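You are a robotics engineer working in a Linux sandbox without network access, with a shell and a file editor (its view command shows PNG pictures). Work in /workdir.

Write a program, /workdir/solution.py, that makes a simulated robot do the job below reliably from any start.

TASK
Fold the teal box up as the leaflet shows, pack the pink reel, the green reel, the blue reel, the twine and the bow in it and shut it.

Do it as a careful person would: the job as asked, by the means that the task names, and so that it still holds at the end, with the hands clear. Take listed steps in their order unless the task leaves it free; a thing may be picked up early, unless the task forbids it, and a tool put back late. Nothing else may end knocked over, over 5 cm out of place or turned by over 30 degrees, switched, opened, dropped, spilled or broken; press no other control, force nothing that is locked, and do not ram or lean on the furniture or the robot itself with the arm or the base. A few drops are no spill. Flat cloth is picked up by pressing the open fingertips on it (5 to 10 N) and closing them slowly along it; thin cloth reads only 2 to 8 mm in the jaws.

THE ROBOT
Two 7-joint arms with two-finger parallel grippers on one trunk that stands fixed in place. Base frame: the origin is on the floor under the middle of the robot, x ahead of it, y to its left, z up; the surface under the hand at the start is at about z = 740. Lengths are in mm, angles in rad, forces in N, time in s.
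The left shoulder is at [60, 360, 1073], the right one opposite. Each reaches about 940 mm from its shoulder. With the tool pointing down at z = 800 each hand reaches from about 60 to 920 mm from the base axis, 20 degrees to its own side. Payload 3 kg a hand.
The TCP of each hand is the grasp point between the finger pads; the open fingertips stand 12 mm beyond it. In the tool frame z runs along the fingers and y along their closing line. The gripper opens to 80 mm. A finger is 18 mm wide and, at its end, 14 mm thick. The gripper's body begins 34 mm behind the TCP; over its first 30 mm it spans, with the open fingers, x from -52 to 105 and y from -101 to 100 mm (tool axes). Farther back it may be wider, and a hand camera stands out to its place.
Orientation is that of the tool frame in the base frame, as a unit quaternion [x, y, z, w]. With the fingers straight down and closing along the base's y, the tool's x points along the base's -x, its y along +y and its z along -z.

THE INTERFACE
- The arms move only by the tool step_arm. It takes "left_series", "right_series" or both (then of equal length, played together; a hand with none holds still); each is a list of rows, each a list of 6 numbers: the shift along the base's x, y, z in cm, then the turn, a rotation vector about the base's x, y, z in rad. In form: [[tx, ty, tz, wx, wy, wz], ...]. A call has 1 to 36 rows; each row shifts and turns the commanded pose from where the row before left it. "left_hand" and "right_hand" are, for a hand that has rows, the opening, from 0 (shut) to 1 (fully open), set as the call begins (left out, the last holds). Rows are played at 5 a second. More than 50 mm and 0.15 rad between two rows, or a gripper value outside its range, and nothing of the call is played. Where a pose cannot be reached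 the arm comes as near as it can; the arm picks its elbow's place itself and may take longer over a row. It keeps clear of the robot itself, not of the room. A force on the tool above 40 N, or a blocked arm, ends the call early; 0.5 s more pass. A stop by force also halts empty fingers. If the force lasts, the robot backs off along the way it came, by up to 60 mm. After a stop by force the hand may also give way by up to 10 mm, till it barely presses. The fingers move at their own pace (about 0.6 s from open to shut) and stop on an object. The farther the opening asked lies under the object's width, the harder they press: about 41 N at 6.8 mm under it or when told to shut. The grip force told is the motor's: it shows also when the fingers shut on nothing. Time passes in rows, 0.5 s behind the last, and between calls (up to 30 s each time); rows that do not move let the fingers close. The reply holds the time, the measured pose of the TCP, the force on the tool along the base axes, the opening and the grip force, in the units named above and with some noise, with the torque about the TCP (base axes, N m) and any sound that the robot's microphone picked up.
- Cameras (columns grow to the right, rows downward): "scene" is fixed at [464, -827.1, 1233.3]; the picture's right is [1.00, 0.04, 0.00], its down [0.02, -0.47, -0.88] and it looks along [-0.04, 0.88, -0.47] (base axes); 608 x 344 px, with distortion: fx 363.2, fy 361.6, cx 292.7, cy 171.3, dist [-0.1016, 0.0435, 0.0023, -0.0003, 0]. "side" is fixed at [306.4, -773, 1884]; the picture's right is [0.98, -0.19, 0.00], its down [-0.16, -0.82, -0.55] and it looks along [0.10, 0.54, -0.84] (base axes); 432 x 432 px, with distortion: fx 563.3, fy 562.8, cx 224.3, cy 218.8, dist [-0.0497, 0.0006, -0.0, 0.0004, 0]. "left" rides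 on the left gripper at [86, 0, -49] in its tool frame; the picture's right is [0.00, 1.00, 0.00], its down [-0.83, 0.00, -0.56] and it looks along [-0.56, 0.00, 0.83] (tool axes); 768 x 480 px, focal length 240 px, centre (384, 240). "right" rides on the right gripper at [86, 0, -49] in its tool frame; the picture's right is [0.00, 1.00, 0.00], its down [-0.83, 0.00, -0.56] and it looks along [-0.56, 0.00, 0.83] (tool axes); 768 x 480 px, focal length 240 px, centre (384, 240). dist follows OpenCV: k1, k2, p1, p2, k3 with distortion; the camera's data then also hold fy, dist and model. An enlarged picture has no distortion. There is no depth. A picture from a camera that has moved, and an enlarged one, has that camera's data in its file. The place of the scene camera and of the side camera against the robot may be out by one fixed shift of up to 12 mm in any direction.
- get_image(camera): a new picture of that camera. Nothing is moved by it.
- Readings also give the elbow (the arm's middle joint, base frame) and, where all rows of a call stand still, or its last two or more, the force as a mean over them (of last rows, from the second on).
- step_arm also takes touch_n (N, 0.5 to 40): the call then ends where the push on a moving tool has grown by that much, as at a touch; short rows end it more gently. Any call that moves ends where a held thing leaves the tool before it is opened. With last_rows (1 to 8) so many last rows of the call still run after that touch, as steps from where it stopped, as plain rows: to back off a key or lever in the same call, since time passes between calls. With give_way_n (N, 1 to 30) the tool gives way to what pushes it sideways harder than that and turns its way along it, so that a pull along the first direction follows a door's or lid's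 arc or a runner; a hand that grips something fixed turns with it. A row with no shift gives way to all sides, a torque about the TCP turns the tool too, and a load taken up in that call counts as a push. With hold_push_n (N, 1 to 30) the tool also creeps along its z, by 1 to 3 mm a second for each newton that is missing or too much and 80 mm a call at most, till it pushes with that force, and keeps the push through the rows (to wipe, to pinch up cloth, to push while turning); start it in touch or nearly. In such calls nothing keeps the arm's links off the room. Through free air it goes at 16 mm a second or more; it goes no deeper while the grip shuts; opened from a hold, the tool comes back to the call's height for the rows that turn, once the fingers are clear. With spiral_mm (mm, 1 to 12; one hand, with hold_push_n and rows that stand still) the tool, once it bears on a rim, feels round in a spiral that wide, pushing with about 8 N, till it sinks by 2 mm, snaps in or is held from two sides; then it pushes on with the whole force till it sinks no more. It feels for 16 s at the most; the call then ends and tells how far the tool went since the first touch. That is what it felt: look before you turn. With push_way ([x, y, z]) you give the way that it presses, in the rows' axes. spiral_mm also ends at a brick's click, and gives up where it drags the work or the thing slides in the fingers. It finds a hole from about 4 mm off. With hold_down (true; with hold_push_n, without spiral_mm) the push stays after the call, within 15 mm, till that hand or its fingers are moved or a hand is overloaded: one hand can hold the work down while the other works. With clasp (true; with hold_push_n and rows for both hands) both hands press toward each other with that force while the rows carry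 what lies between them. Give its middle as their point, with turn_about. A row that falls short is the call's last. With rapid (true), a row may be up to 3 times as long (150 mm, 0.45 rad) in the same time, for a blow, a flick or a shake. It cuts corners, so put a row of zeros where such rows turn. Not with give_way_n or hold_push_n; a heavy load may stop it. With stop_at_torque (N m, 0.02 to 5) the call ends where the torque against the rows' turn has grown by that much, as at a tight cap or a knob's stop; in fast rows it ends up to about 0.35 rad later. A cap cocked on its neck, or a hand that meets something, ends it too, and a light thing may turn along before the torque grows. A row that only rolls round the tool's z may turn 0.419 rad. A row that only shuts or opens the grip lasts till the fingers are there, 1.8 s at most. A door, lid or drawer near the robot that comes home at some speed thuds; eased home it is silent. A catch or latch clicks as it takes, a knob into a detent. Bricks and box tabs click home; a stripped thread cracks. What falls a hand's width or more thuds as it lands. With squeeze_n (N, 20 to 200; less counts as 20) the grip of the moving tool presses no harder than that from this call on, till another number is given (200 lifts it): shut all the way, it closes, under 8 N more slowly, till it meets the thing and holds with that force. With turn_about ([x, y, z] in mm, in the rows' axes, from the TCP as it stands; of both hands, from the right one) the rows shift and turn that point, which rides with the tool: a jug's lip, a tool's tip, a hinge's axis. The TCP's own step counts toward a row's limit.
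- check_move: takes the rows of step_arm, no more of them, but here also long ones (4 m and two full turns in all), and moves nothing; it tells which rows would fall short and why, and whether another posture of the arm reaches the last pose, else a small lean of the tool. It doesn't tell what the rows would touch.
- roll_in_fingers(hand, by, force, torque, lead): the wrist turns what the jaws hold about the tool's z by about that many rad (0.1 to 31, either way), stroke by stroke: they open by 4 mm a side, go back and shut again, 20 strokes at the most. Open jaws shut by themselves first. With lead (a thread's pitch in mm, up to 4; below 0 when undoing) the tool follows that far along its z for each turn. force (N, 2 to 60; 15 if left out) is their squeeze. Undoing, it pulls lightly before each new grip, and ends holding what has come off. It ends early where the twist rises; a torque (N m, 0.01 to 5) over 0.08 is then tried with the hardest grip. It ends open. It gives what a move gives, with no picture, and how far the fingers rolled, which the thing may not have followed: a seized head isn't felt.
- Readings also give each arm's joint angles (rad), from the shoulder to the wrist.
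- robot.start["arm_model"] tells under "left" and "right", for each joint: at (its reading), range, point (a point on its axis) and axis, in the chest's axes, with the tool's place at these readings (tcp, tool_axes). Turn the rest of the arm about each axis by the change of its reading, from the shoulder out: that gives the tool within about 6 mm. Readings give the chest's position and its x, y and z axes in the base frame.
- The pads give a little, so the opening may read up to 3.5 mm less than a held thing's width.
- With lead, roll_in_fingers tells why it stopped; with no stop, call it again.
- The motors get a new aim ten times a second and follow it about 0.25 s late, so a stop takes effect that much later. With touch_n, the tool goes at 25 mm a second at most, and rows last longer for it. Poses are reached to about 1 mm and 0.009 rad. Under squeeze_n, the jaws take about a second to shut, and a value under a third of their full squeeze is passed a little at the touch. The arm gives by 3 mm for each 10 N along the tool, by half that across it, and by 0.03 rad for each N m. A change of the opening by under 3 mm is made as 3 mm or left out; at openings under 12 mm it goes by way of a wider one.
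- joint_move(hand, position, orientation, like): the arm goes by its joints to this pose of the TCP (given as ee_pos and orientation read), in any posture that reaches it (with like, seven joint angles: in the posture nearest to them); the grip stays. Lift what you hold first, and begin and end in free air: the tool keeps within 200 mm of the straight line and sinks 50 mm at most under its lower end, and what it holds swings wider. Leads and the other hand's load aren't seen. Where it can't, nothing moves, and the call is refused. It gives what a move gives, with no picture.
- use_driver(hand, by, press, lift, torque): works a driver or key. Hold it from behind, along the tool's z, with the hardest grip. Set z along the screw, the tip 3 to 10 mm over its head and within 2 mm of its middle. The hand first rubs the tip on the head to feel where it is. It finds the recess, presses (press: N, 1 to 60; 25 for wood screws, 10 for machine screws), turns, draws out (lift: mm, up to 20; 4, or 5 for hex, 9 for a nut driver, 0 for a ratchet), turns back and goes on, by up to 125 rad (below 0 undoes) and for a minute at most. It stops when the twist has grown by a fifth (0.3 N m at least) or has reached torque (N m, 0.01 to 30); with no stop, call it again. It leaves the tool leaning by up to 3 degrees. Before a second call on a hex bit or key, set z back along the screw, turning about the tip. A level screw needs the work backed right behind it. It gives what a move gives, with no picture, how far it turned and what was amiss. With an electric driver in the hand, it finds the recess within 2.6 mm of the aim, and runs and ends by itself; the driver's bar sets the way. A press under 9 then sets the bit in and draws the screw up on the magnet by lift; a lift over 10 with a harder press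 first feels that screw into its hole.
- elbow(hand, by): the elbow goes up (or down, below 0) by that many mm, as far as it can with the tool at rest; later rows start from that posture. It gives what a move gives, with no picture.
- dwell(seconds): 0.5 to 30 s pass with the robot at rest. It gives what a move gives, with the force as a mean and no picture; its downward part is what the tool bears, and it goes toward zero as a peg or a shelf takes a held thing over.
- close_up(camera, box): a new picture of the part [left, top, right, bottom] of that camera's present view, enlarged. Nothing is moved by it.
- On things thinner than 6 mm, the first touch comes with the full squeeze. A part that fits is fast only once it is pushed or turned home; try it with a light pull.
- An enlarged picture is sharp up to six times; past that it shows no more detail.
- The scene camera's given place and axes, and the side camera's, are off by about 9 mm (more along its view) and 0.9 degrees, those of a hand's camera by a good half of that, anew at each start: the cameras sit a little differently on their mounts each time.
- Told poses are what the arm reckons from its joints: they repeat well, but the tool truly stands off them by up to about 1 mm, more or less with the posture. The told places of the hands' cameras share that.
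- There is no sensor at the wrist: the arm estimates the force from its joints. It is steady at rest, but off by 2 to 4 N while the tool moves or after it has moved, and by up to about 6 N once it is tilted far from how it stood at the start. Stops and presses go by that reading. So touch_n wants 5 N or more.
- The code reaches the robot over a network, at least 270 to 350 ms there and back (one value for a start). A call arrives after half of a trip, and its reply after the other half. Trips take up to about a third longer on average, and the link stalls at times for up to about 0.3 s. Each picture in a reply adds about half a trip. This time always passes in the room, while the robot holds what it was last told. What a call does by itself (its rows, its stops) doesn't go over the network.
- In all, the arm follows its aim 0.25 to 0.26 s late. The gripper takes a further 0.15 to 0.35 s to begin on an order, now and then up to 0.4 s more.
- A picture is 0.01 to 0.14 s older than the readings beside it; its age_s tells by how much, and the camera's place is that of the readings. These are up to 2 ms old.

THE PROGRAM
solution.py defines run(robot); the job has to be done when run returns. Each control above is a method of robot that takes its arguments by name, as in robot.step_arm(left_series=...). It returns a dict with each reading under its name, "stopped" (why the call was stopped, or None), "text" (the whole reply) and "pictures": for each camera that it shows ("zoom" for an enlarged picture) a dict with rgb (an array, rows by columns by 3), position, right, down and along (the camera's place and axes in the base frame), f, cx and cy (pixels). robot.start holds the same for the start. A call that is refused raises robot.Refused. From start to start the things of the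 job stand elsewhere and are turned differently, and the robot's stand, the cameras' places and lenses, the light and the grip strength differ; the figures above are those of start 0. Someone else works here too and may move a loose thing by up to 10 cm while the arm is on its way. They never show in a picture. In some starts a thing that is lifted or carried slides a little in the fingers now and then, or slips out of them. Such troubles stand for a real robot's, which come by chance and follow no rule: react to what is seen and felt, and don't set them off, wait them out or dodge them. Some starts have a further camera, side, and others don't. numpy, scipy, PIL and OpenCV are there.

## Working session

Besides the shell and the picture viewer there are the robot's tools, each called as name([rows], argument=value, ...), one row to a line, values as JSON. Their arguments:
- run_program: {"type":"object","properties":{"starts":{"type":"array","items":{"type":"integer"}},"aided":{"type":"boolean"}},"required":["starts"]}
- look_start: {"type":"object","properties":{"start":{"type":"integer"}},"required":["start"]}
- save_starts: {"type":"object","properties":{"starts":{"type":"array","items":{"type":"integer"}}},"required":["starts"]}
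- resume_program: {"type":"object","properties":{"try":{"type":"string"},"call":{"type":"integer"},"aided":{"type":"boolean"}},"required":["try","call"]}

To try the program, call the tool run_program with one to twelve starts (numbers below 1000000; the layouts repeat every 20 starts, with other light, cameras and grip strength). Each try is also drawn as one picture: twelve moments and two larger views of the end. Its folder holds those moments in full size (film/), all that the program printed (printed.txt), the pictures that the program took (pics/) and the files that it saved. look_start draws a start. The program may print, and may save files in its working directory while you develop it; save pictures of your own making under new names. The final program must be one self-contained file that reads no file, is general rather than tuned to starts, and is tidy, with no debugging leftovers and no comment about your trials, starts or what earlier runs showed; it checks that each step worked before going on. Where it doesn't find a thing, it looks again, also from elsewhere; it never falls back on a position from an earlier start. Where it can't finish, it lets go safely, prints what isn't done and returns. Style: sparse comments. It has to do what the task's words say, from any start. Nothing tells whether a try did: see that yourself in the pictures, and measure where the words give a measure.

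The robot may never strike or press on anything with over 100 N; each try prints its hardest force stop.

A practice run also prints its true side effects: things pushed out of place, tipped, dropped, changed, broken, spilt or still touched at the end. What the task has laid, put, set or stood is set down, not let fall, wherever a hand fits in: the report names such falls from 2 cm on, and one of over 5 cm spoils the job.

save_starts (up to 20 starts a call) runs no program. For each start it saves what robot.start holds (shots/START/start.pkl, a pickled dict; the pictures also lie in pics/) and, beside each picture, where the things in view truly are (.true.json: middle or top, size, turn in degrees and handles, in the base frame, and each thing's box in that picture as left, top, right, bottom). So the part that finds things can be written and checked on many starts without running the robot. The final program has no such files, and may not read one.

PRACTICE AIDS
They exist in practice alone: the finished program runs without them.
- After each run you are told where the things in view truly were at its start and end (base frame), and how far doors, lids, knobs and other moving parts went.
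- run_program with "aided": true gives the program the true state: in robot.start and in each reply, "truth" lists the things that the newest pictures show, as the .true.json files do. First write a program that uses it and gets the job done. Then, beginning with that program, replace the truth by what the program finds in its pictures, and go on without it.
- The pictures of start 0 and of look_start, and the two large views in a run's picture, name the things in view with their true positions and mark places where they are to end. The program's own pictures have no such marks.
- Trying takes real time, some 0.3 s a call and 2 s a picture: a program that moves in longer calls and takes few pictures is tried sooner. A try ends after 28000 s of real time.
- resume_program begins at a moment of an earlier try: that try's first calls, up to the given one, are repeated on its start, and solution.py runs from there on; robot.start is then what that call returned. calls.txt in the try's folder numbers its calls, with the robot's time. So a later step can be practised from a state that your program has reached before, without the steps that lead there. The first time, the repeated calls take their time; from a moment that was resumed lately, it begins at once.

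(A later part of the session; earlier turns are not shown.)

```bash
cd /workdir && wc -l *.py && cat pack.py
```

```text
    32 bench.py
    19 clr.py
   255 core.py
    86 dev.py
     6 e.py
     4 ed.py
    97 fake.py
    16 final.py
   181 job.py
   117 kin.py
     6 lk.py
    36 main.py
    23 mont.py
    56 off.py
   293 pack.py
    12 rect.py
   128 room.py
  1715 solution.py
   319 steps.py
    13 t1.py
    11 t10.py
     7 t11.py
    15 t12.py
    20 t13.py
     7 t14.py
    19 t15.py
    12 t16.py
    16 t17.py
    16 t18.py
    26 t19.py
     9 t2.py
    21 t20.py
     9 t3.py
    29 t4.py
    21 t4b.py
    24 t5.py
    24 t6.py
     5 t7.py
    10 t8.py
    12 t9.py
    24 top.py
   294 vis.py
  4045 total


GRIP_HEIGHT, OPEN_WIDE, OPEN_INSIDE = 7.5 + TIP, 68, 51
SLOTS = np.array([(32, 48), (-32, 48), (52, -10), (-52, -10), (0, -40)], float)
AZIMUTHS = np.arange(-165, -14, 15.0)
TRAY_MIDDLE, TRAY_HALF = vec(0, 1.75), vec(85, 74.75)


def upright(hand, azimuth):
    """Fingers down, closing across that azimuth, with the camera on the hand's own side."""
    return down(azimuth if hand == L else azimuth + 180)


def dip(rot):
    """How much lower than the middle between the open fingertips their lowest corner is."""
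    return abs(rot[2, :2]) @ (FINGER_HALF, OPEN_WIDE / 2 + FINGER)


def in_tray(points):
    """How far the points lie inside the tray's walls."""
    return (TRAY_HALF - abs(points[..., :2] - TRAY_MIDDLE)).min(-1)


def finger_room(spots, azimuth, gap, others):
    """How far the fingers round each spot stay from the other things and from the tray's walls."""
    def corners(back):
        return spots[:, None, :2] + np.array([(x, s * (gap / 2 + y), 0) for x in (-9, 0, 9) for s in (1, -1)
                                              for y in (0, back)]) @ down(azimuth).T[:, :2]

    walls = in_tray(corners(2 * FINGER)) * np.sign(in_tray(spots))[:, None]
    return np.min([walls.min(1)] + [np.linalg.norm(corners(FINGER) - p[:2], axis=2).min(1) - THING_WIDTH / 2 for p in others], 0)


def choose_slot(packed):
    """A free place on the tray's floor, and the azimuth at which the fingers fit in beside the thing."""
    spots = np.stack(np.meshgrid(np.arange(-54, 55, 2.0), np.arange(-42, 51, 2.0)), -1).reshape(-1, 2)
    apart = np.min([np.full(len(spots), 12.0)] + [np.linalg.norm(spots - p[:2], axis=1) - THING_WIDTH for p in packed], 0)
    spare = np.minimum([3 * finger_room(spots, a, OPEN_INSIDE, packed) + 9 for a in AZIMUTHS], apart)
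    off = (np.linalg.norm(spots[:, None] - SLOTS, axis=2) + 2 * np.arange(len(SLOTS))).min(1)
    row, column = np.unravel_index((3 * spare - off - 0.02 * abs(AZIMUTHS[:, None] + 85)).argmax(), spare.shape)
    if spare[row, column] < 0:
        raise Trouble('there is no room left in the box')
    return vec(*spots[column], CARD + GRIP_HEIGHT), AZIMUTHS[row]


def hand_room(job, poses):
    """How far the hand stays from the tall things and the box at these poses."""
    corners = np.concatenate([p + HAND_CORNERS @ rot.T for p, rot in poses])
    body = np.array(HAND, float)
    centres = np.array([p + body[:, :3] @ rot.T for p, rot in poses])
    to_box = np.linalg.norm(centres[:, :, None] - outline_of(job.box), axis=3).min(2) - body[:, 3]
    return min(job.room.clearance(at_poses(job.box.pose[None], corners), 0)[0], to_box.min())


def route(job, hand, goal, rot, height):
    """Way points to over the goal that keep off the lid and the leaflet; `height` gives the TCP's for each place."""
    start, first = job.aim_pos(hand), job.aim_rot(hand)
    azimuths = [np.degrees(np.arctan2(-SIDE[hand] * r[1, 0], r[0, 0])) for r in (first, rot)]
    azimuths = (np.array(azimuths) + 90) % 360 - 90

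    def through(via):
        corners = np.array([start, (start + goal) / 2 + via, goal])
        marks = np.r_[0, np.linalg.norm(np.diff(corners[:, :2], axis=0), axis=1).cumsum() + (0.1, 0.2)]
        way = []
        for share in np.linspace(0, 1, int(marks[2] / 24) + 3)[1:]:
            p = vec(*[np.interp(share * marks[2], marks, column) for column in corners.T])
            way.append((vec(*p[:2], height(p)), job.reaching(hand, p, down(-SIDE[hand] * np.interp(share, (0, 1), azimuths)))))
        return min(hand_room(job, way), 20) - 0.03 * marks[2], way

    detours = [vec(x, y, 0) for x in (0, 70, 140, -70) for y in (0, -90)]
    return max(map(through, detours), key=lambda item: item[0])[1]


def look_inside(job, hand):
    """Notes which things lie on the tray's floor, and where."""
    job.transit(hand, [(vec(0, 12 * SIDE[hand], 160), upright(hand, -90))], 80)
    view = job.look(hand)
    for name in THINGS:
        for place in job.sightings(view, name, CARD, 0.33):
            if in_tray(job.in_frame(place)) > 7:
                job.packed[name], job.things[name] = job.in_frame(place), place


class Pack(Step):
    yaws = (165, 195)
    stations = [station(L, *SLOTS[k], CARD + GRIP_HEIGHT, a) for k, a in ((1, -135), (2, -45), (3, -45), (4, -135))]

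    def __init__(self, thing):
        self.thing, self.name = thing, 'packing the ' + thing

    def do(self, job):
        job.release()
        if self.thing in job.packed:
            return True
        if self.thing not in job.things:
            self.search(job)
        if in_tray(job.in_frame(job.things[self.thing])) > 0:
            job.stand_by(R, 330)
            look_inside(job, L)
            if self.thing not in job.packed:
                del job.things[self.thing]
            return self.thing in job.packed
        slot, azimuth = choose_slot(job.packed.values())
        hand, rot = self.choose_grip(job, slot, azimuth)
        y = job.in_frame(job.things[self.thing])[1]
        job.stand_by(other(hand), max(y, 0) + 330 if hand == L else min(y, -100) - 380)
        spot = self.approach(job, hand, rot)
        rot = job.reaching(hand, spot, rot)
        del job.things[self.thing]
        origin = self.pick_up(job, hand, spot, rot)
        try:
            self.carry(job, hand, slot, upright(hand, azimuth))
            job.check_unmoved(hand)
            self.set_down(job, hand, slot)
        except Trouble:
            self.put_back(job, hand, job.in_frame(origin), rot)
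            raise
        look_inside(job, hand)
        return self.thing in job.packed

    def search(self, job):
        job.stand_by(R, 330)
        look_inside(job, L)
        for x, y, azimuth in ((450, 150, 180), (650, 200, 90), (420, 350, 90), (600, -20, 180)):
            if self.thing in job.things:
                return
            job.transit(L, [(vec(*job.aim_pos(L)[:2], 280), None), (job.in_frame(vec(x, y, TABLE + 280)), job.axes.T @ down(azimuth))])
            job.note_things(job.view(L))
        for view in job.look_over():
            job.note_things(view)
        if self.thing not in job.things:
            raise Trouble('it was not found')

    def choose_grip(self, job, slot, azimuth):
        spot = vec(*job.in_frame(job.things[self.thing])[:2], 6 + GRIP_HEIGHT)
        others = [job.in_frame(p) for name, p in job.things.items() if name != self.thing]
        options = []
        for hand in (L, R):
            short = max(abs(job.beyond_reach(hand, spot)) - 60, abs(job.beyond_reach(hand, slot)) - 15, 0)
            for a in np.r_[AZIMUTHS, 0, 15]:
                rot = job.reaching(hand, spot, upright(hand, a))
                spare = min(hand_room(job, [(spot, rot)]), finger_room(spot[None], a, OPEN_WIDE, others)[0], 18)
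                askew = abs(job.beyond_reach(hand, spot)) + 2 * dip(rot) + 0.02 * abs(a - azimuth)
                options.append((spare - 20 * short - askew + 10 * SIDE[hand], short, hand, a))
        _, short, hand, a = max(options)
        if short > 10:
            raise Trouble('it is out of reach')
        return hand, upright(hand, a)

    def approach(self, job, hand, rot):
        """Looks at the thing from above and from aslant; gives the middle of its underside."""
        spot = job.in_frame(job.things[self.thing])
        vantage = job.within_reach(hand, vec(*(spot - 50 * rot[:, 0])[:2], 120), 775)
        job.travel({hand: [(vec(*job.aim_pos(hand)[:2], max(job.aim_pos(hand)[2], 160)), None)]}, {hand: OPEN_WIDE})
        job.transit(hand, route(job, hand, vantage, rot, lambda p: 120 if p[1] < 0 else 190) + [(vantage, rot)])
        views, expected = [job.view(hand)], job.things.pop(self.thing)
        job.note_things(views[0])
        if np.linalg.norm(job.things.get(self.thing, 0) - expected) > 25:
            raise Trouble('it was not where it had been seen')
        spot = job.in_frame(job.things[self.thing])
        job.travel({hand: [(vec(*spot[:2], 70), job.reaching(hand, spot, rot), 20)]})
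        views.append(job.view(hand))
        pairs = [(np.linalg.norm(a - b), floor, a) for floor in range(0, 30, 2)
                 for a in job.sightings(views[0], self.thing, floor)[:1] for b in job.sightings(views[1], self.thing, floor)[:1]]
        apart, floor, place = min(pairs, key=lambda pair: pair[0], default=(np.inf, 0, 0))
        if apart > 7:
            del job.things[self.thing]
            job.note_things(views[1])
            raise Trouble('it was not where it had been seen')
        return vec(*job.in_frame(place)[:2], floor)

    def pick_up(self, job, hand, spot, rot):
        """Feels for what the thing stands on and grips it; gives the TCP's place in the base frame."""
        grip = spot + THING_HEIGHT / 2 * UP - (GRIP_HEIGHT - THING_HEIGHT / 2) * rot[:, 2]
        job.travel({hand: [(grip + 29 * UP, rot, 10)]})
        if job.touch(hand, -UP, 27 - dip(rot), step=3) is not None:
            raise Trouble('the fingers came down on something')
        floor = job.touch(hand, -UP, 20, step=0.7)
        if floor is not None:
            grip[2] = floor[2] + max(GRIP_HEIGHT - TIP - dip(rot), 1.5)
        job.go(hand, (grip, rot, 4), rest=1)
        job.go(hand, (grip, rot), grip=0, rest=8, squeeze_n=20)
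        if not self.held(job, hand):
            job.go(hand, (grip, rot), grip=OPEN_WIDE, rest=4)
            raise Trouble('it was not gripped')
        return job.origin + job.axes @ grip

    def held(self, job, hand):
        return 33 < job.width(hand) < 47.5

    def carry(self, job, hand, goal, rot):
        def height(p):
            return GRIP_HEIGHT + np.interp(-in_tray(p), (55, 85), (65, 40))

        start = job.aim_pos(hand)
        way = [(vec(*start[:2], height(start)), None, 8)] + route(job, hand, goal, rot, height)
        if job.go(hand, *way, rest=2) or not self.held(job, hand):
            raise Trouble('it slipped out of the fingers')

    def set_down(self, job, hand, goal):
        """Lowers the thing till it is felt to stand, which is sooner if it has slid in the fingers."""
        job.travel({hand: [(vec(*goal[:2], job.aim_pos(hand)[2]), None, 5)]})
        if job.touch(hand, -UP, job.aim_pos(hand)[2] - goal[2] - 15, step=4) is not None:
            raise Trouble('something is in the way')
        job.touch(hand, -UP, 20, step=0.7)
        if not self.held(job, hand):
            raise Trouble('it slipped out of the fingers')
        self.leave(job, hand, OPEN_INSIDE)

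    def put_back(self, job, hand, origin, rot):
        if self.held(job, hand):
            with suppress(Trouble):
                self.carry(job, hand, origin, rot)
            with suppress(Overload):
                job.touch(hand, -UP, job.aim_pos(hand)[2] - TIP, step=1.5)
            self.leave(job, hand, OPEN_WIDE)

    def leave(self, job, hand, gap):
        job.go(hand, (job.aim_pos(hand), None), grip=gap, rest=5)
        job.go(hand, (job.aim_pos(hand) + 50 * UP, None, 6))
        job.rise(hand)


def on_lid(wall, lid, s, off):
    """The point `s` from the lid's crease and `off` outside the lid, for these angles of back wall and lid."""
    e = wall + lid
    return vec(0, 81.5 + 47.4 * cosd(wall) + s * cosd(e) + off * sind(e), 1.5 + 47.4 * sind(wall) + s * sind(e) - off * cosd(e))


class Shut(Step):
    """The right hand swings the lid over, with its rear finger backing the wall; the left one tucks the flap in."""

    name, yaws = 'shutting the lid', (165, 195)
    stations = [station(L, 0, -78, 68, -90, 35, -90), station(R, 0, 345, 80, 180, 30, 90), station(R, 0, 50, 45, 180, 30, 90)]

    def push(self, e, off=0.0, step=6, slid=0.0):
        """The right hand's way point with its front finger on the lid, which stands at `e` degrees."""
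        rot = self.stations[1][2]
        lid = np.interp(e, (36, 100, 110, 180), (6, 12, 20, 90))
        if e < 150:
            s, edge = np.interp(e, (36, 102, 111, 117, 150), (130, 145, 145, 84, 85)), 40 + FINGER
        else:
            s, edge = np.interp(e, (150, 158, 161, 180), (72, 72, 71.5, 67.5)), 40
        return on_lid(e - lid, lid, s - slid, CARD / 2 + off) - rot @ vec(0, -edge, TIP), rot, step

    def tuck(self, e, way, r=32.0, off=0.0, step=2.5):
        """The left hand's way point on the flap, which points in the direction `way`."""
        rot = down(-90, 20, -90)
        along, face = vec(0, cosd(way), sind(way)), vec(0, sind(way), -cosd(way))
        return on_lid(90, e - 90, 152, 0) + r * along + (CARD / 2 + off) * face - rot @ vec(-7.5, 0, TIP - 1), rot, step

    def backing(self, lean, y, step=5):
        """The right hand's way point with its rear fingertip that far behind the upright wall."""
        rot = down(180, lean, 90)
        return vec(0, 83 + y, 37) - rot @ vec(0, 40, TIP), rot, step

    def swing(self, job):
        """Brings the lid to where its flap stands before the front wall; gives the box's place while it was held."""
        if job.box.angles['lid'] < 35:
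            first, rot, _ = self.push(30)
            job.come_down(R, first + (0, 45, 0), rot, 80, 200)
            raised, lowered = [self.push(e) for e in range(30, 134, 3)], [self.push(e, -1, 4) for e in range(135, 160, 2)]
        else:  # a lid that has sprung open again would bend before its wall
            job.come_down(R, *self.backing(45, 150)[:2], 80, 200)
            raised, lowered = [self.backing(45, 3)], [self.backing(lean, 0, 4) for lean in range(42, 29, -3)]
        job.go(R, *raised, rest=1)
        job.holding, middle = None, job.origin
        job.go(L, (job.aim_pos(L) + 20 * UP, None, 8), (vec(0, -150, 95), self.tuck(0, 0)[1]), grip=30, rest=2)
        job.sync(L)
        job.go(R, *lowered, rest=1)
        return middle

    def do(self, job):
        job.hold(*self.stations[0], force=18)
        middle = self.swing(job)
        job.look(L, {'back': 90, 'lid': 67})
        slid = job.in_frame(middle)[1]  # once let go, the box yields to the lid's spring
        job.go(R, self.push(159, -1, 2, slid), rest=1)
        job.go(L, self.tuck(161, 212, off=16, step=10))
        job.go(L, *[self.tuck(161, way, off=(206 - way) * (1 / 15 + slid / 120)) for way in range(206, 265, 4)], rest=1)
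        end, lean, _ = self.tuck(167.5, 263, 25, -4 - slid / 2)
        job.move({L: [(end, lean, np.linalg.norm(end - job.aim_pos(L)) / 6.9)],
                  R: [self.push(e, -1, 9, slid) for e in np.linspace(159, 167.5, 8)[1:]]}, rest=2)
        job.go(L, (job.aim_pos(L) + (0, -20, 2), None, 3), (vec(0, -130, 95), None))
        job.go(R, *[self.push(e, -3, 2, slid) for e in range(168, 181, 2)], rest=2)
        job.go(R, (job.aim_pos(R) + (0, 4, 0), None, 2), (job.aim_pos(R) + (0, 6, 25), None, 3), rest=4)
        job.rise(R, 190)
        shut = {'back': 88, 'lid': 94, 'flap': 86, ('wing', 1): 91, ('wing', -1): 91}
        job.stand_by(R, 330)
        job.transit(L, [(vec(0, -130, 220), None), (job.within_reach(L, vec(60, -70, 220)), down(0))], 80)
        ajar = ((88, 84), (85, 72), (70, 60), (50, 50), (45, 30))
        job.look(L, shut, *[{'back': back, 'lid': lid, 'flap': 55} for back, lid in ajar])
        return job.box.angles['back'] + job.box.angles['lid'] > 175
```

```bash
cd /workdir && cat core.py kin.py
```

```text
from collections import namedtuple
from contextlib import suppress

import cv2
import numpy as np
from scipy.spatial.transform import Rotation as Rot

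L, R = 'left', 'right'
SIDE = {L: 1, R: -1}
TABLE = 740.0
NEAREST, FARTHEST = 322.0, 782.0  # the wrist's level distance from its shoulder
HOVER, HIGH = 130.0, 350.0
UP = np.array([0.0, 0.0, 1.0])


def vec(*v):
    return np.array(v, float)


def unit(v):
    v = np.asarray(v, float)
    return v / np.linalg.norm(v)


def turn(axis, deg):
    return Rot.from_rotvec(unit(axis) * np.radians(deg)).as_matrix()


def sind(a):
    return np.sin(np.radians(a))


def cosd(a):
    return np.cos(np.radians(a))


def down(azimuth, lean=0.0, toward=0.0):
    """Fingers down, the camera on the side `azimuth`, the wrist leaning toward the side `toward`."""
    x = vec(cosd(azimuth), sind(azimuth), 0)
    upright = np.c_[x, np.cross(-UP, x), -UP]
    return turn((-sind(toward), cosd(toward), 0), lean) @ upright


def other(hand):
    return R if hand == L else L


class Trouble(Exception):
    pass


class Overload(Trouble):
    pass


class Rig:
    """Both arms, commanded in a work frame that lies on the table."""

    def __init__(self, robot):
        self.robot = robot
        self.last, self.clicks = robot.start, 0
        self.origin, self.axes = vec(0, 0, TABLE), np.eye(3)
        self.aim = {h: self.measured(h) for h in (L, R)}
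        self.arms = {h: Arm(robot.start, h) for h in (L, R)}

    def call(self, control, **args):
        self.last = getattr(self.robot, control)(**args)
        self.clicks += self.last['text'].partition('heard:')[2].count('click')

    def set_frame(self, x, y, yaw):
        self.origin, self.axes = vec(x, y, TABLE), turn(UP, yaw)

    def measured(self, hand):
        return (np.array(self.last[hand + '_ee_pos'], float),
                Rot.from_quat(self.last[hand + '_orientation']).as_matrix())

    def in_frame(self, p):
        return self.axes.T @ (p - self.origin)

    def pos(self, hand):
        return self.in_frame(self.measured(hand)[0])

    def aim_pos(self, hand):
        return self.in_frame(self.aim[hand][0])

    def aim_rot(self, hand):
        return self.axes.T @ self.aim[hand][1]

    def force(self, hand):
        return self.axes.T @ np.array(self.last[hand + '_force'], float)

    def width(self, hand):
        return self.last[hand + '_grip_width']

    def joints(self, hand):
        return np.array(self.last[hand + '_joint angles'], float)

    def from_shoulder(self, hand, p):
        return (p - self.in_frame(vec(60, 360 * SIDE[hand], 0))) * (1, 1, 0)

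    def beyond_reach(self, hand, p):
        """How far a place is too far (above 0) or too near (below 0) for the upright hand."""
        radius = np.linalg.norm(self.from_shoulder(hand, p))
        return radius - np.clip(radius, NEAREST + 4, FARTHEST)

    def reaching(self, hand, p, rot):
        """The rotation, leaning as much as the arm needs to get to p."""
        lean = np.clip(self.beyond_reach(hand, p) / 3.6, -20, 20)
        return turn(np.cross(self.from_shoulder(hand, p), UP), lean) @ rot

    def within_reach(self, hand, p, radius=760):
        line = self.from_shoulder(hand, p)
        return p - line + unit(line) * np.clip(np.linalg.norm(line), 360, radius)

    def outward(self, hand):
        return unit(self.from_shoulder(hand, self.pos(hand)))

    def rows(self, hand, way):
        """Poses, one a row, through way points (position, rotation or None, mm a row)."""
        p0, r0 = self.aim[hand]
        poses = []
        for point in way:
            p, r, step = (*point, 40.0)[:3]
            p1 = self.origin + self.axes @ np.asarray(p, float)
            r1 = r0 if r is None else self.axes @ r
            rv = Rot.from_matrix(r1 @ r0.T).as_rotvec()
            if np.linalg.norm(rv) > 2 and Rot.from_rotvec(rv / 2).apply(r0[:, 0])[1] * SIDE[hand] < -0.5:
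                rv -= 2 * np.pi * unit(rv)  # the camera cannot pass on the other hand's side
            n = int(max(1, np.ceil(np.linalg.norm(p1 - p0) / step), np.ceil(np.linalg.norm(rv) / 0.13)))
            poses += [(p0 + (p1 - p0) * k / n, Rot.from_rotvec(rv * k / n).as_matrix() @ r0)
                      for k in range(1, n + 1)]
            p0, r0 = p1, r1
        return poses

    def check_apart(self, paths):
        """Refuses paths {hand: joint angles} on which the arms would meet."""
        bodies = [[self.arms[h].spheres(q) for q in [self.joints(h)] + paths.get(h, [])] for h in (L, R)]
        gaps = [gap_between(*[b[min(i, len(b) - 1)] for b in bodies]) for i in range(max(map(len, bodies)))]
        if min(gaps) < min(gaps[0] - 2, 0):
            raise Trouble('the arms would run into each other')

    def stop(self, hands):
        """Why the last call ended early, or None."""
        why = self.last['stopped'] or ('out of reach' if 'out of reach' in self.last['text'] else None)
        if why:
            for hand in hands:
                self.sync(hand)
            if 'passed its limit' in why:
                raise Overload('a hand met more force than it should')
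        return why

    def move(self, ways, grip=None, rest=0, **options):
        """Plays the ways {hand: way points}; gives why the move was stopped, or None."""
        plan = {h: self.rows(h, way) for h, way in ways.items()}
        n = max(len(p) for p in plan.values()) + rest
        plan = {h: p + p[-1:] * (n - len(p)) for h, p in plan.items()}
        self.check_apart({h: self.arms[h].follow(self.joints(h), poses) for h, poses in plan.items()})
        for i in range(0, n, 36):
            args = dict(options)
            for h, poses in plan.items():
                series = []
                for p, r in poses[i:i + 36]:
                    p0, r0 = self.aim[h]
                    series.append(np.r_[(p - p0) / 10, Rot.from_matrix(r @ r0.T).as_rotvec()].tolist())
                    self.aim[h] = (p, r)
                args[h + '_series'] = series
                if grip and h in grip:
                    args[h + '_hand'] = float(np.clip(grip[h] / 80, 0, 1))
            self.call('step_arm', **args)
            why = self.stop(plan)
            if why:
                return why
        return None

    def go(self, hand, *way, grip=None, **options):
        return self.move({hand: way}, None if grip is None else {hand: grip}, **options)

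    def sync(self, hand):
        self.aim[hand] = self.measured(hand)

    def travel(self, ways, grip=None):
        """A move through free air that has to arrive."""
        for _ in range(2):
            why = self.move(ways, grip, rest=1)
            late = [h for h in ways if np.linalg.norm(self.measured(h)[0] - self.aim[h][0]) > 2.5]
            if not why and not late:
                return
            if why and 'force' in why:
                break
            for h in late:
                self.sync(h)
            ways = {h: way[-1:] for h, way in ways.items()}
        raise Trouble('an arm did not get where it was sent')

    def hop(self, hand, way, swivel):
        """Follows the way by joint moves, with the elbow swung outward by so many degrees."""
        arm, poses = self.arms[hand], self.rows(hand, way)
        path = arm.follow(self.joints(hand), poses, swivel)
        if len(path) < len(poses):
            raise Trouble('a place is out of reach')
        self.check_apart({hand: path})
        for k in arm.hops([self.joints(hand)] + path):
            pos, rot = poses[k - 1]
            try:
                self.call('joint_move', hand=hand, position=pos.tolist(), like=path[k - 1].tolist(),
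                          orientation=Rot.from_matrix(rot).as_quat().tolist())
                self.aim[hand] = pos, rot
            except self.robot.Refused:
                self.travel({hand: [(self.in_frame(pos), self.axes.T @ rot)]})
            if self.stop([hand]):
                raise Trouble('an arm did not get where it was sent')

    def transit(self, hand, way, grip=None):
        """A long move through free air. The elbow stays outward, which keeps the forearm off the other arm."""
        if self.joints(hand)[1] < 0:  # swung out while the upper arm leans back, the shoulder would end at its limit
            above = self.within_reach(hand, vec(*self.aim_pos(hand)[:2], HIGH), 720)
            stretched = self.in_frame(vec(720, 360 * SIDE[hand], TABLE + HIGH))
            self.hop(hand, [(above, None), (stretched, down(-90 * SIDE[hand]))], 0)
            way = [(above, None), *way]
        self.hop(hand, way, 35)
        self.travel({hand: way[-1:]}, None if grip is None else {hand: grip})

    def hover(self, hand, p, rot, grip, height):
        self.transit(hand, [(vec(p[0], p[1], height), rot)], grip)

    def sink(self, hand, p, rot):
        above = vec(p[0], p[1], self.aim_pos(hand)[2])
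        self.travel({hand: [(above, rot), (p + 30 * UP, rot, 25), (p + 6 * UP, rot, 12), (p, rot, 3)]})

    def rise(self, hand, to=130.0):
        """Takes the hand straight up, out of any contact."""
        def lift():
            p = self.aim_pos(hand)
            self.go(hand, (p + 24 * UP, None, 8), (vec(p[0], p[1], max(to, p[2] + 40)), None), rest=2)

        try:
            lift()
        except Overload:
            lift()
        self.sync(hand)

    def touch(self, hand, way, reach, step=0.7, force=6.0):
        """Feels along `way`; gives the TCP's place at the touch, or None."""
        why = self.go(hand, (self.aim_pos(hand) + unit(way) * reach, None, step), touch_n=force)
        return self.pos(hand) if why and 'force' in why else None

    def press(self, hand, bias=(0, 0), reach=14.0, force=24.0):
        """Comes down on the work and keeps pressing it to the table."""
        p = self.touch(hand, -UP, reach, step=1.0)
        if p is None:
            raise Trouble('nothing was felt under the holding hand')
        shift = vec(*bias, 0) - 0.1 * force * self.outward(hand)
        self.go(hand, (p + shift, None, np.linalg.norm(shift) / 9.5), rest=2,
                hold_push_n=force, hold_down=True, push_way=[0, 0, -1])
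        return p


FOREARM = [(330, 0, 58), (270, 0, 58), (215, 0, 56), (170, 40, 45), (120, 70, 38), (60, 82, 42), (0, 80, 50)]
HAND = ([(0, 0, -245, 46), (0, 0, -165, 46), (0, 0, -125, 46), (0, 65, -125, 32), (0, -65, -125, 32), (86, 0, -49, 22),
         (55, 0, -80, 15), (-34, 0, -82, 22), (0, 0, -5, 20)]
        + [(0, y, z, 30) for y in (-72, -36, 0, 36, 72) for z in (-62, -92)])


class Arm:
    """An arm's kinematics and its outline as spheres, in the base frame."""

    def __init__(self, start, hand):
        model, chest = start['arm_model'][hand], np.array(start['chest position'])
        self.zero, self.limits = np.array(model['at']), np.array(model['range'])
        self.points, self.axes = np.array(model['point']) + chest, np.array([unit(a) for a in model['axis']])
        self.tcp, self.tool = np.array(model['tcp']) + chest, np.array(model['tool_axes']).T
        self.inward = 1 if hand == R else -1

    def chain(self, q):
        """The joints' points and axes and the tool's place and axes."""
        rot, shift, points, axes = np.eye(3), np.zeros(3), [], []
        steps = Rot.from_rotvec(self.axes * (q - self.zero)[:, None]).as_matrix()
        for point, axis, step in zip(self.points, self.axes, steps):
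            points.append(rot @ point + shift)
            axes.append(rot @ axis)
            rot = rot @ step
            shift = points[-1] - rot @ point
        return np.array(points), np.array(axes), rot @ self.tcp + shift, rot @ self.tool

    def jacobian(self, q):
        points, axes, tcp, tool = self.chain(q)
        return np.c_[np.cross(axes, tcp - points), 300 * axes].T, tcp, tool

    def solve(self, pos, rot, q, within=0.5):
        """The joint angles nearest to q for this pose, or None."""
        free = np.ones(7)
        for _ in range(40):
            jac, tcp, tool = self.jacobian(q)
            miss = np.r_[pos - tcp, 300 * Rot.from_matrix(rot @ tool.T).as_rotvec()]
            if np.linalg.norm(miss) < within:
                return q
            jac *= free
            step = jac.T @ np.linalg.solve(jac @ jac.T + 100 * np.eye(6), miss)
            wanted = q + step / max(1, np.abs(step).max() / 0.4)
            q = np.clip(wanted, *self.limits.T)
            free[q != wanted] = 0
        return None

    def follow(self, q, poses, swivel=None):
        """The joint angles along the poses, as far as they can be reached."""
        path = []
        for pos, rot in poses:
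            q = self.solve(pos, rot, q)
            if q is None:
                break
            if swivel is not None:
                q = self.swing(q, swivel)
            path.append(q)
        return path

    def hops(self, path, stray=9.0):
        """The numbers of a few postures of the path between which joint moves keep the tool near its way."""
        def keeps_to_way(i, j):
            way = np.concatenate([np.linspace(a, b, 12) for a, b in zip(places[i:j], places[i + 1:])])
            made = np.array([self.chain(q)[2] for q in np.linspace(path[i], path[j], 7)])
            return np.linalg.norm(made[:, None] - way, axis=2).min(1).max() < stray

        places, chosen = [self.chain(q)[2] for q in path], [0]
        for j in range(2, len(path)):
            if not keeps_to_way(chosen[-1], j):
                chosen.append(j - 1)
        return chosen[1:] + [len(path) - 1]

    def swivel(self, q):
        """How many degrees the elbow is swung outward about the line from shoulder to wrist."""
        points = self.chain(q)[0]
        line, elbow = unit(points[5] - points[1]), points[3] - points[1]
        left = unit(np.cross(UP, line))
        return np.degrees(np.arctan2(-self.inward * elbow @ left, elbow @ np.cross(line, left)))

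    def swing(self, q, swivel):
        """The posture with the same tool pose whose swivel comes nearest to the one given."""
        _, pos, rot = self.jacobian(q)
        for _ in range(60):
            now = self.swivel(q)
            if abs(swivel - now) < 1:
                break
            idle = np.linalg.svd(self.jacobian(q)[0])[2][-1]
            rate = (self.swivel(q + 0.01 * idle) - now) / 0.01
            ahead = self.solve(pos, rot, q + idle * np.clip((swivel - now) / rate, -0.1, 0.1))
            if ahead is None or self.room(ahead) < min(0.08, self.room(q)):
                break
            q = ahead
        return q

    def room(self, q):
        return min((q - self.limits[:, 0]).min(), (self.limits[:, 1] - q).min())

    def spheres(self, q):
        points, axes, tcp, tool = self.chain(q)
        elbow, wrist, side = points[3], points[5], axes[5] * self.inward
        fore = axes[4] * np.sign(axes[4] @ (elbow - wrist))
        head = tcp - 207 * tool[:, 2]
        body = [(points[1] - z * UP, 90) for z in (0, 120, 240)] + [((points[1] + elbow) / 2, 70), (elbow, 75)]
        body += [(wrist + t * fore + s * side, r) for t, s, r in FOREARM]
        body += [(wrist + (head - wrist) * k + 5 * side, 50) for k in (0, 0.5, 1)]
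        body += [(tcp + tool @ vec(*p), r) for *p, r in HAND]
        return np.array([p for p, _ in body]), np.array([r for _, r in body], float)


def finger_spheres(pos, rot, gap):
    spots = [(0, s * (gap / 2 + y), z, r) for s in (1, -1) for y, z, r in ((6, 3, 16), (12, -12, 19), (16, -27, 22))]
    return np.array([pos + rot @ vec(*p) for *p, _ in spots]), np.array([r for *_, r in spots], float)


def gap_between(a, b):
    return (np.linalg.norm(a[0][:, None] - b[0], axis=2) - a[1][:, None] - b[1]).min()
```

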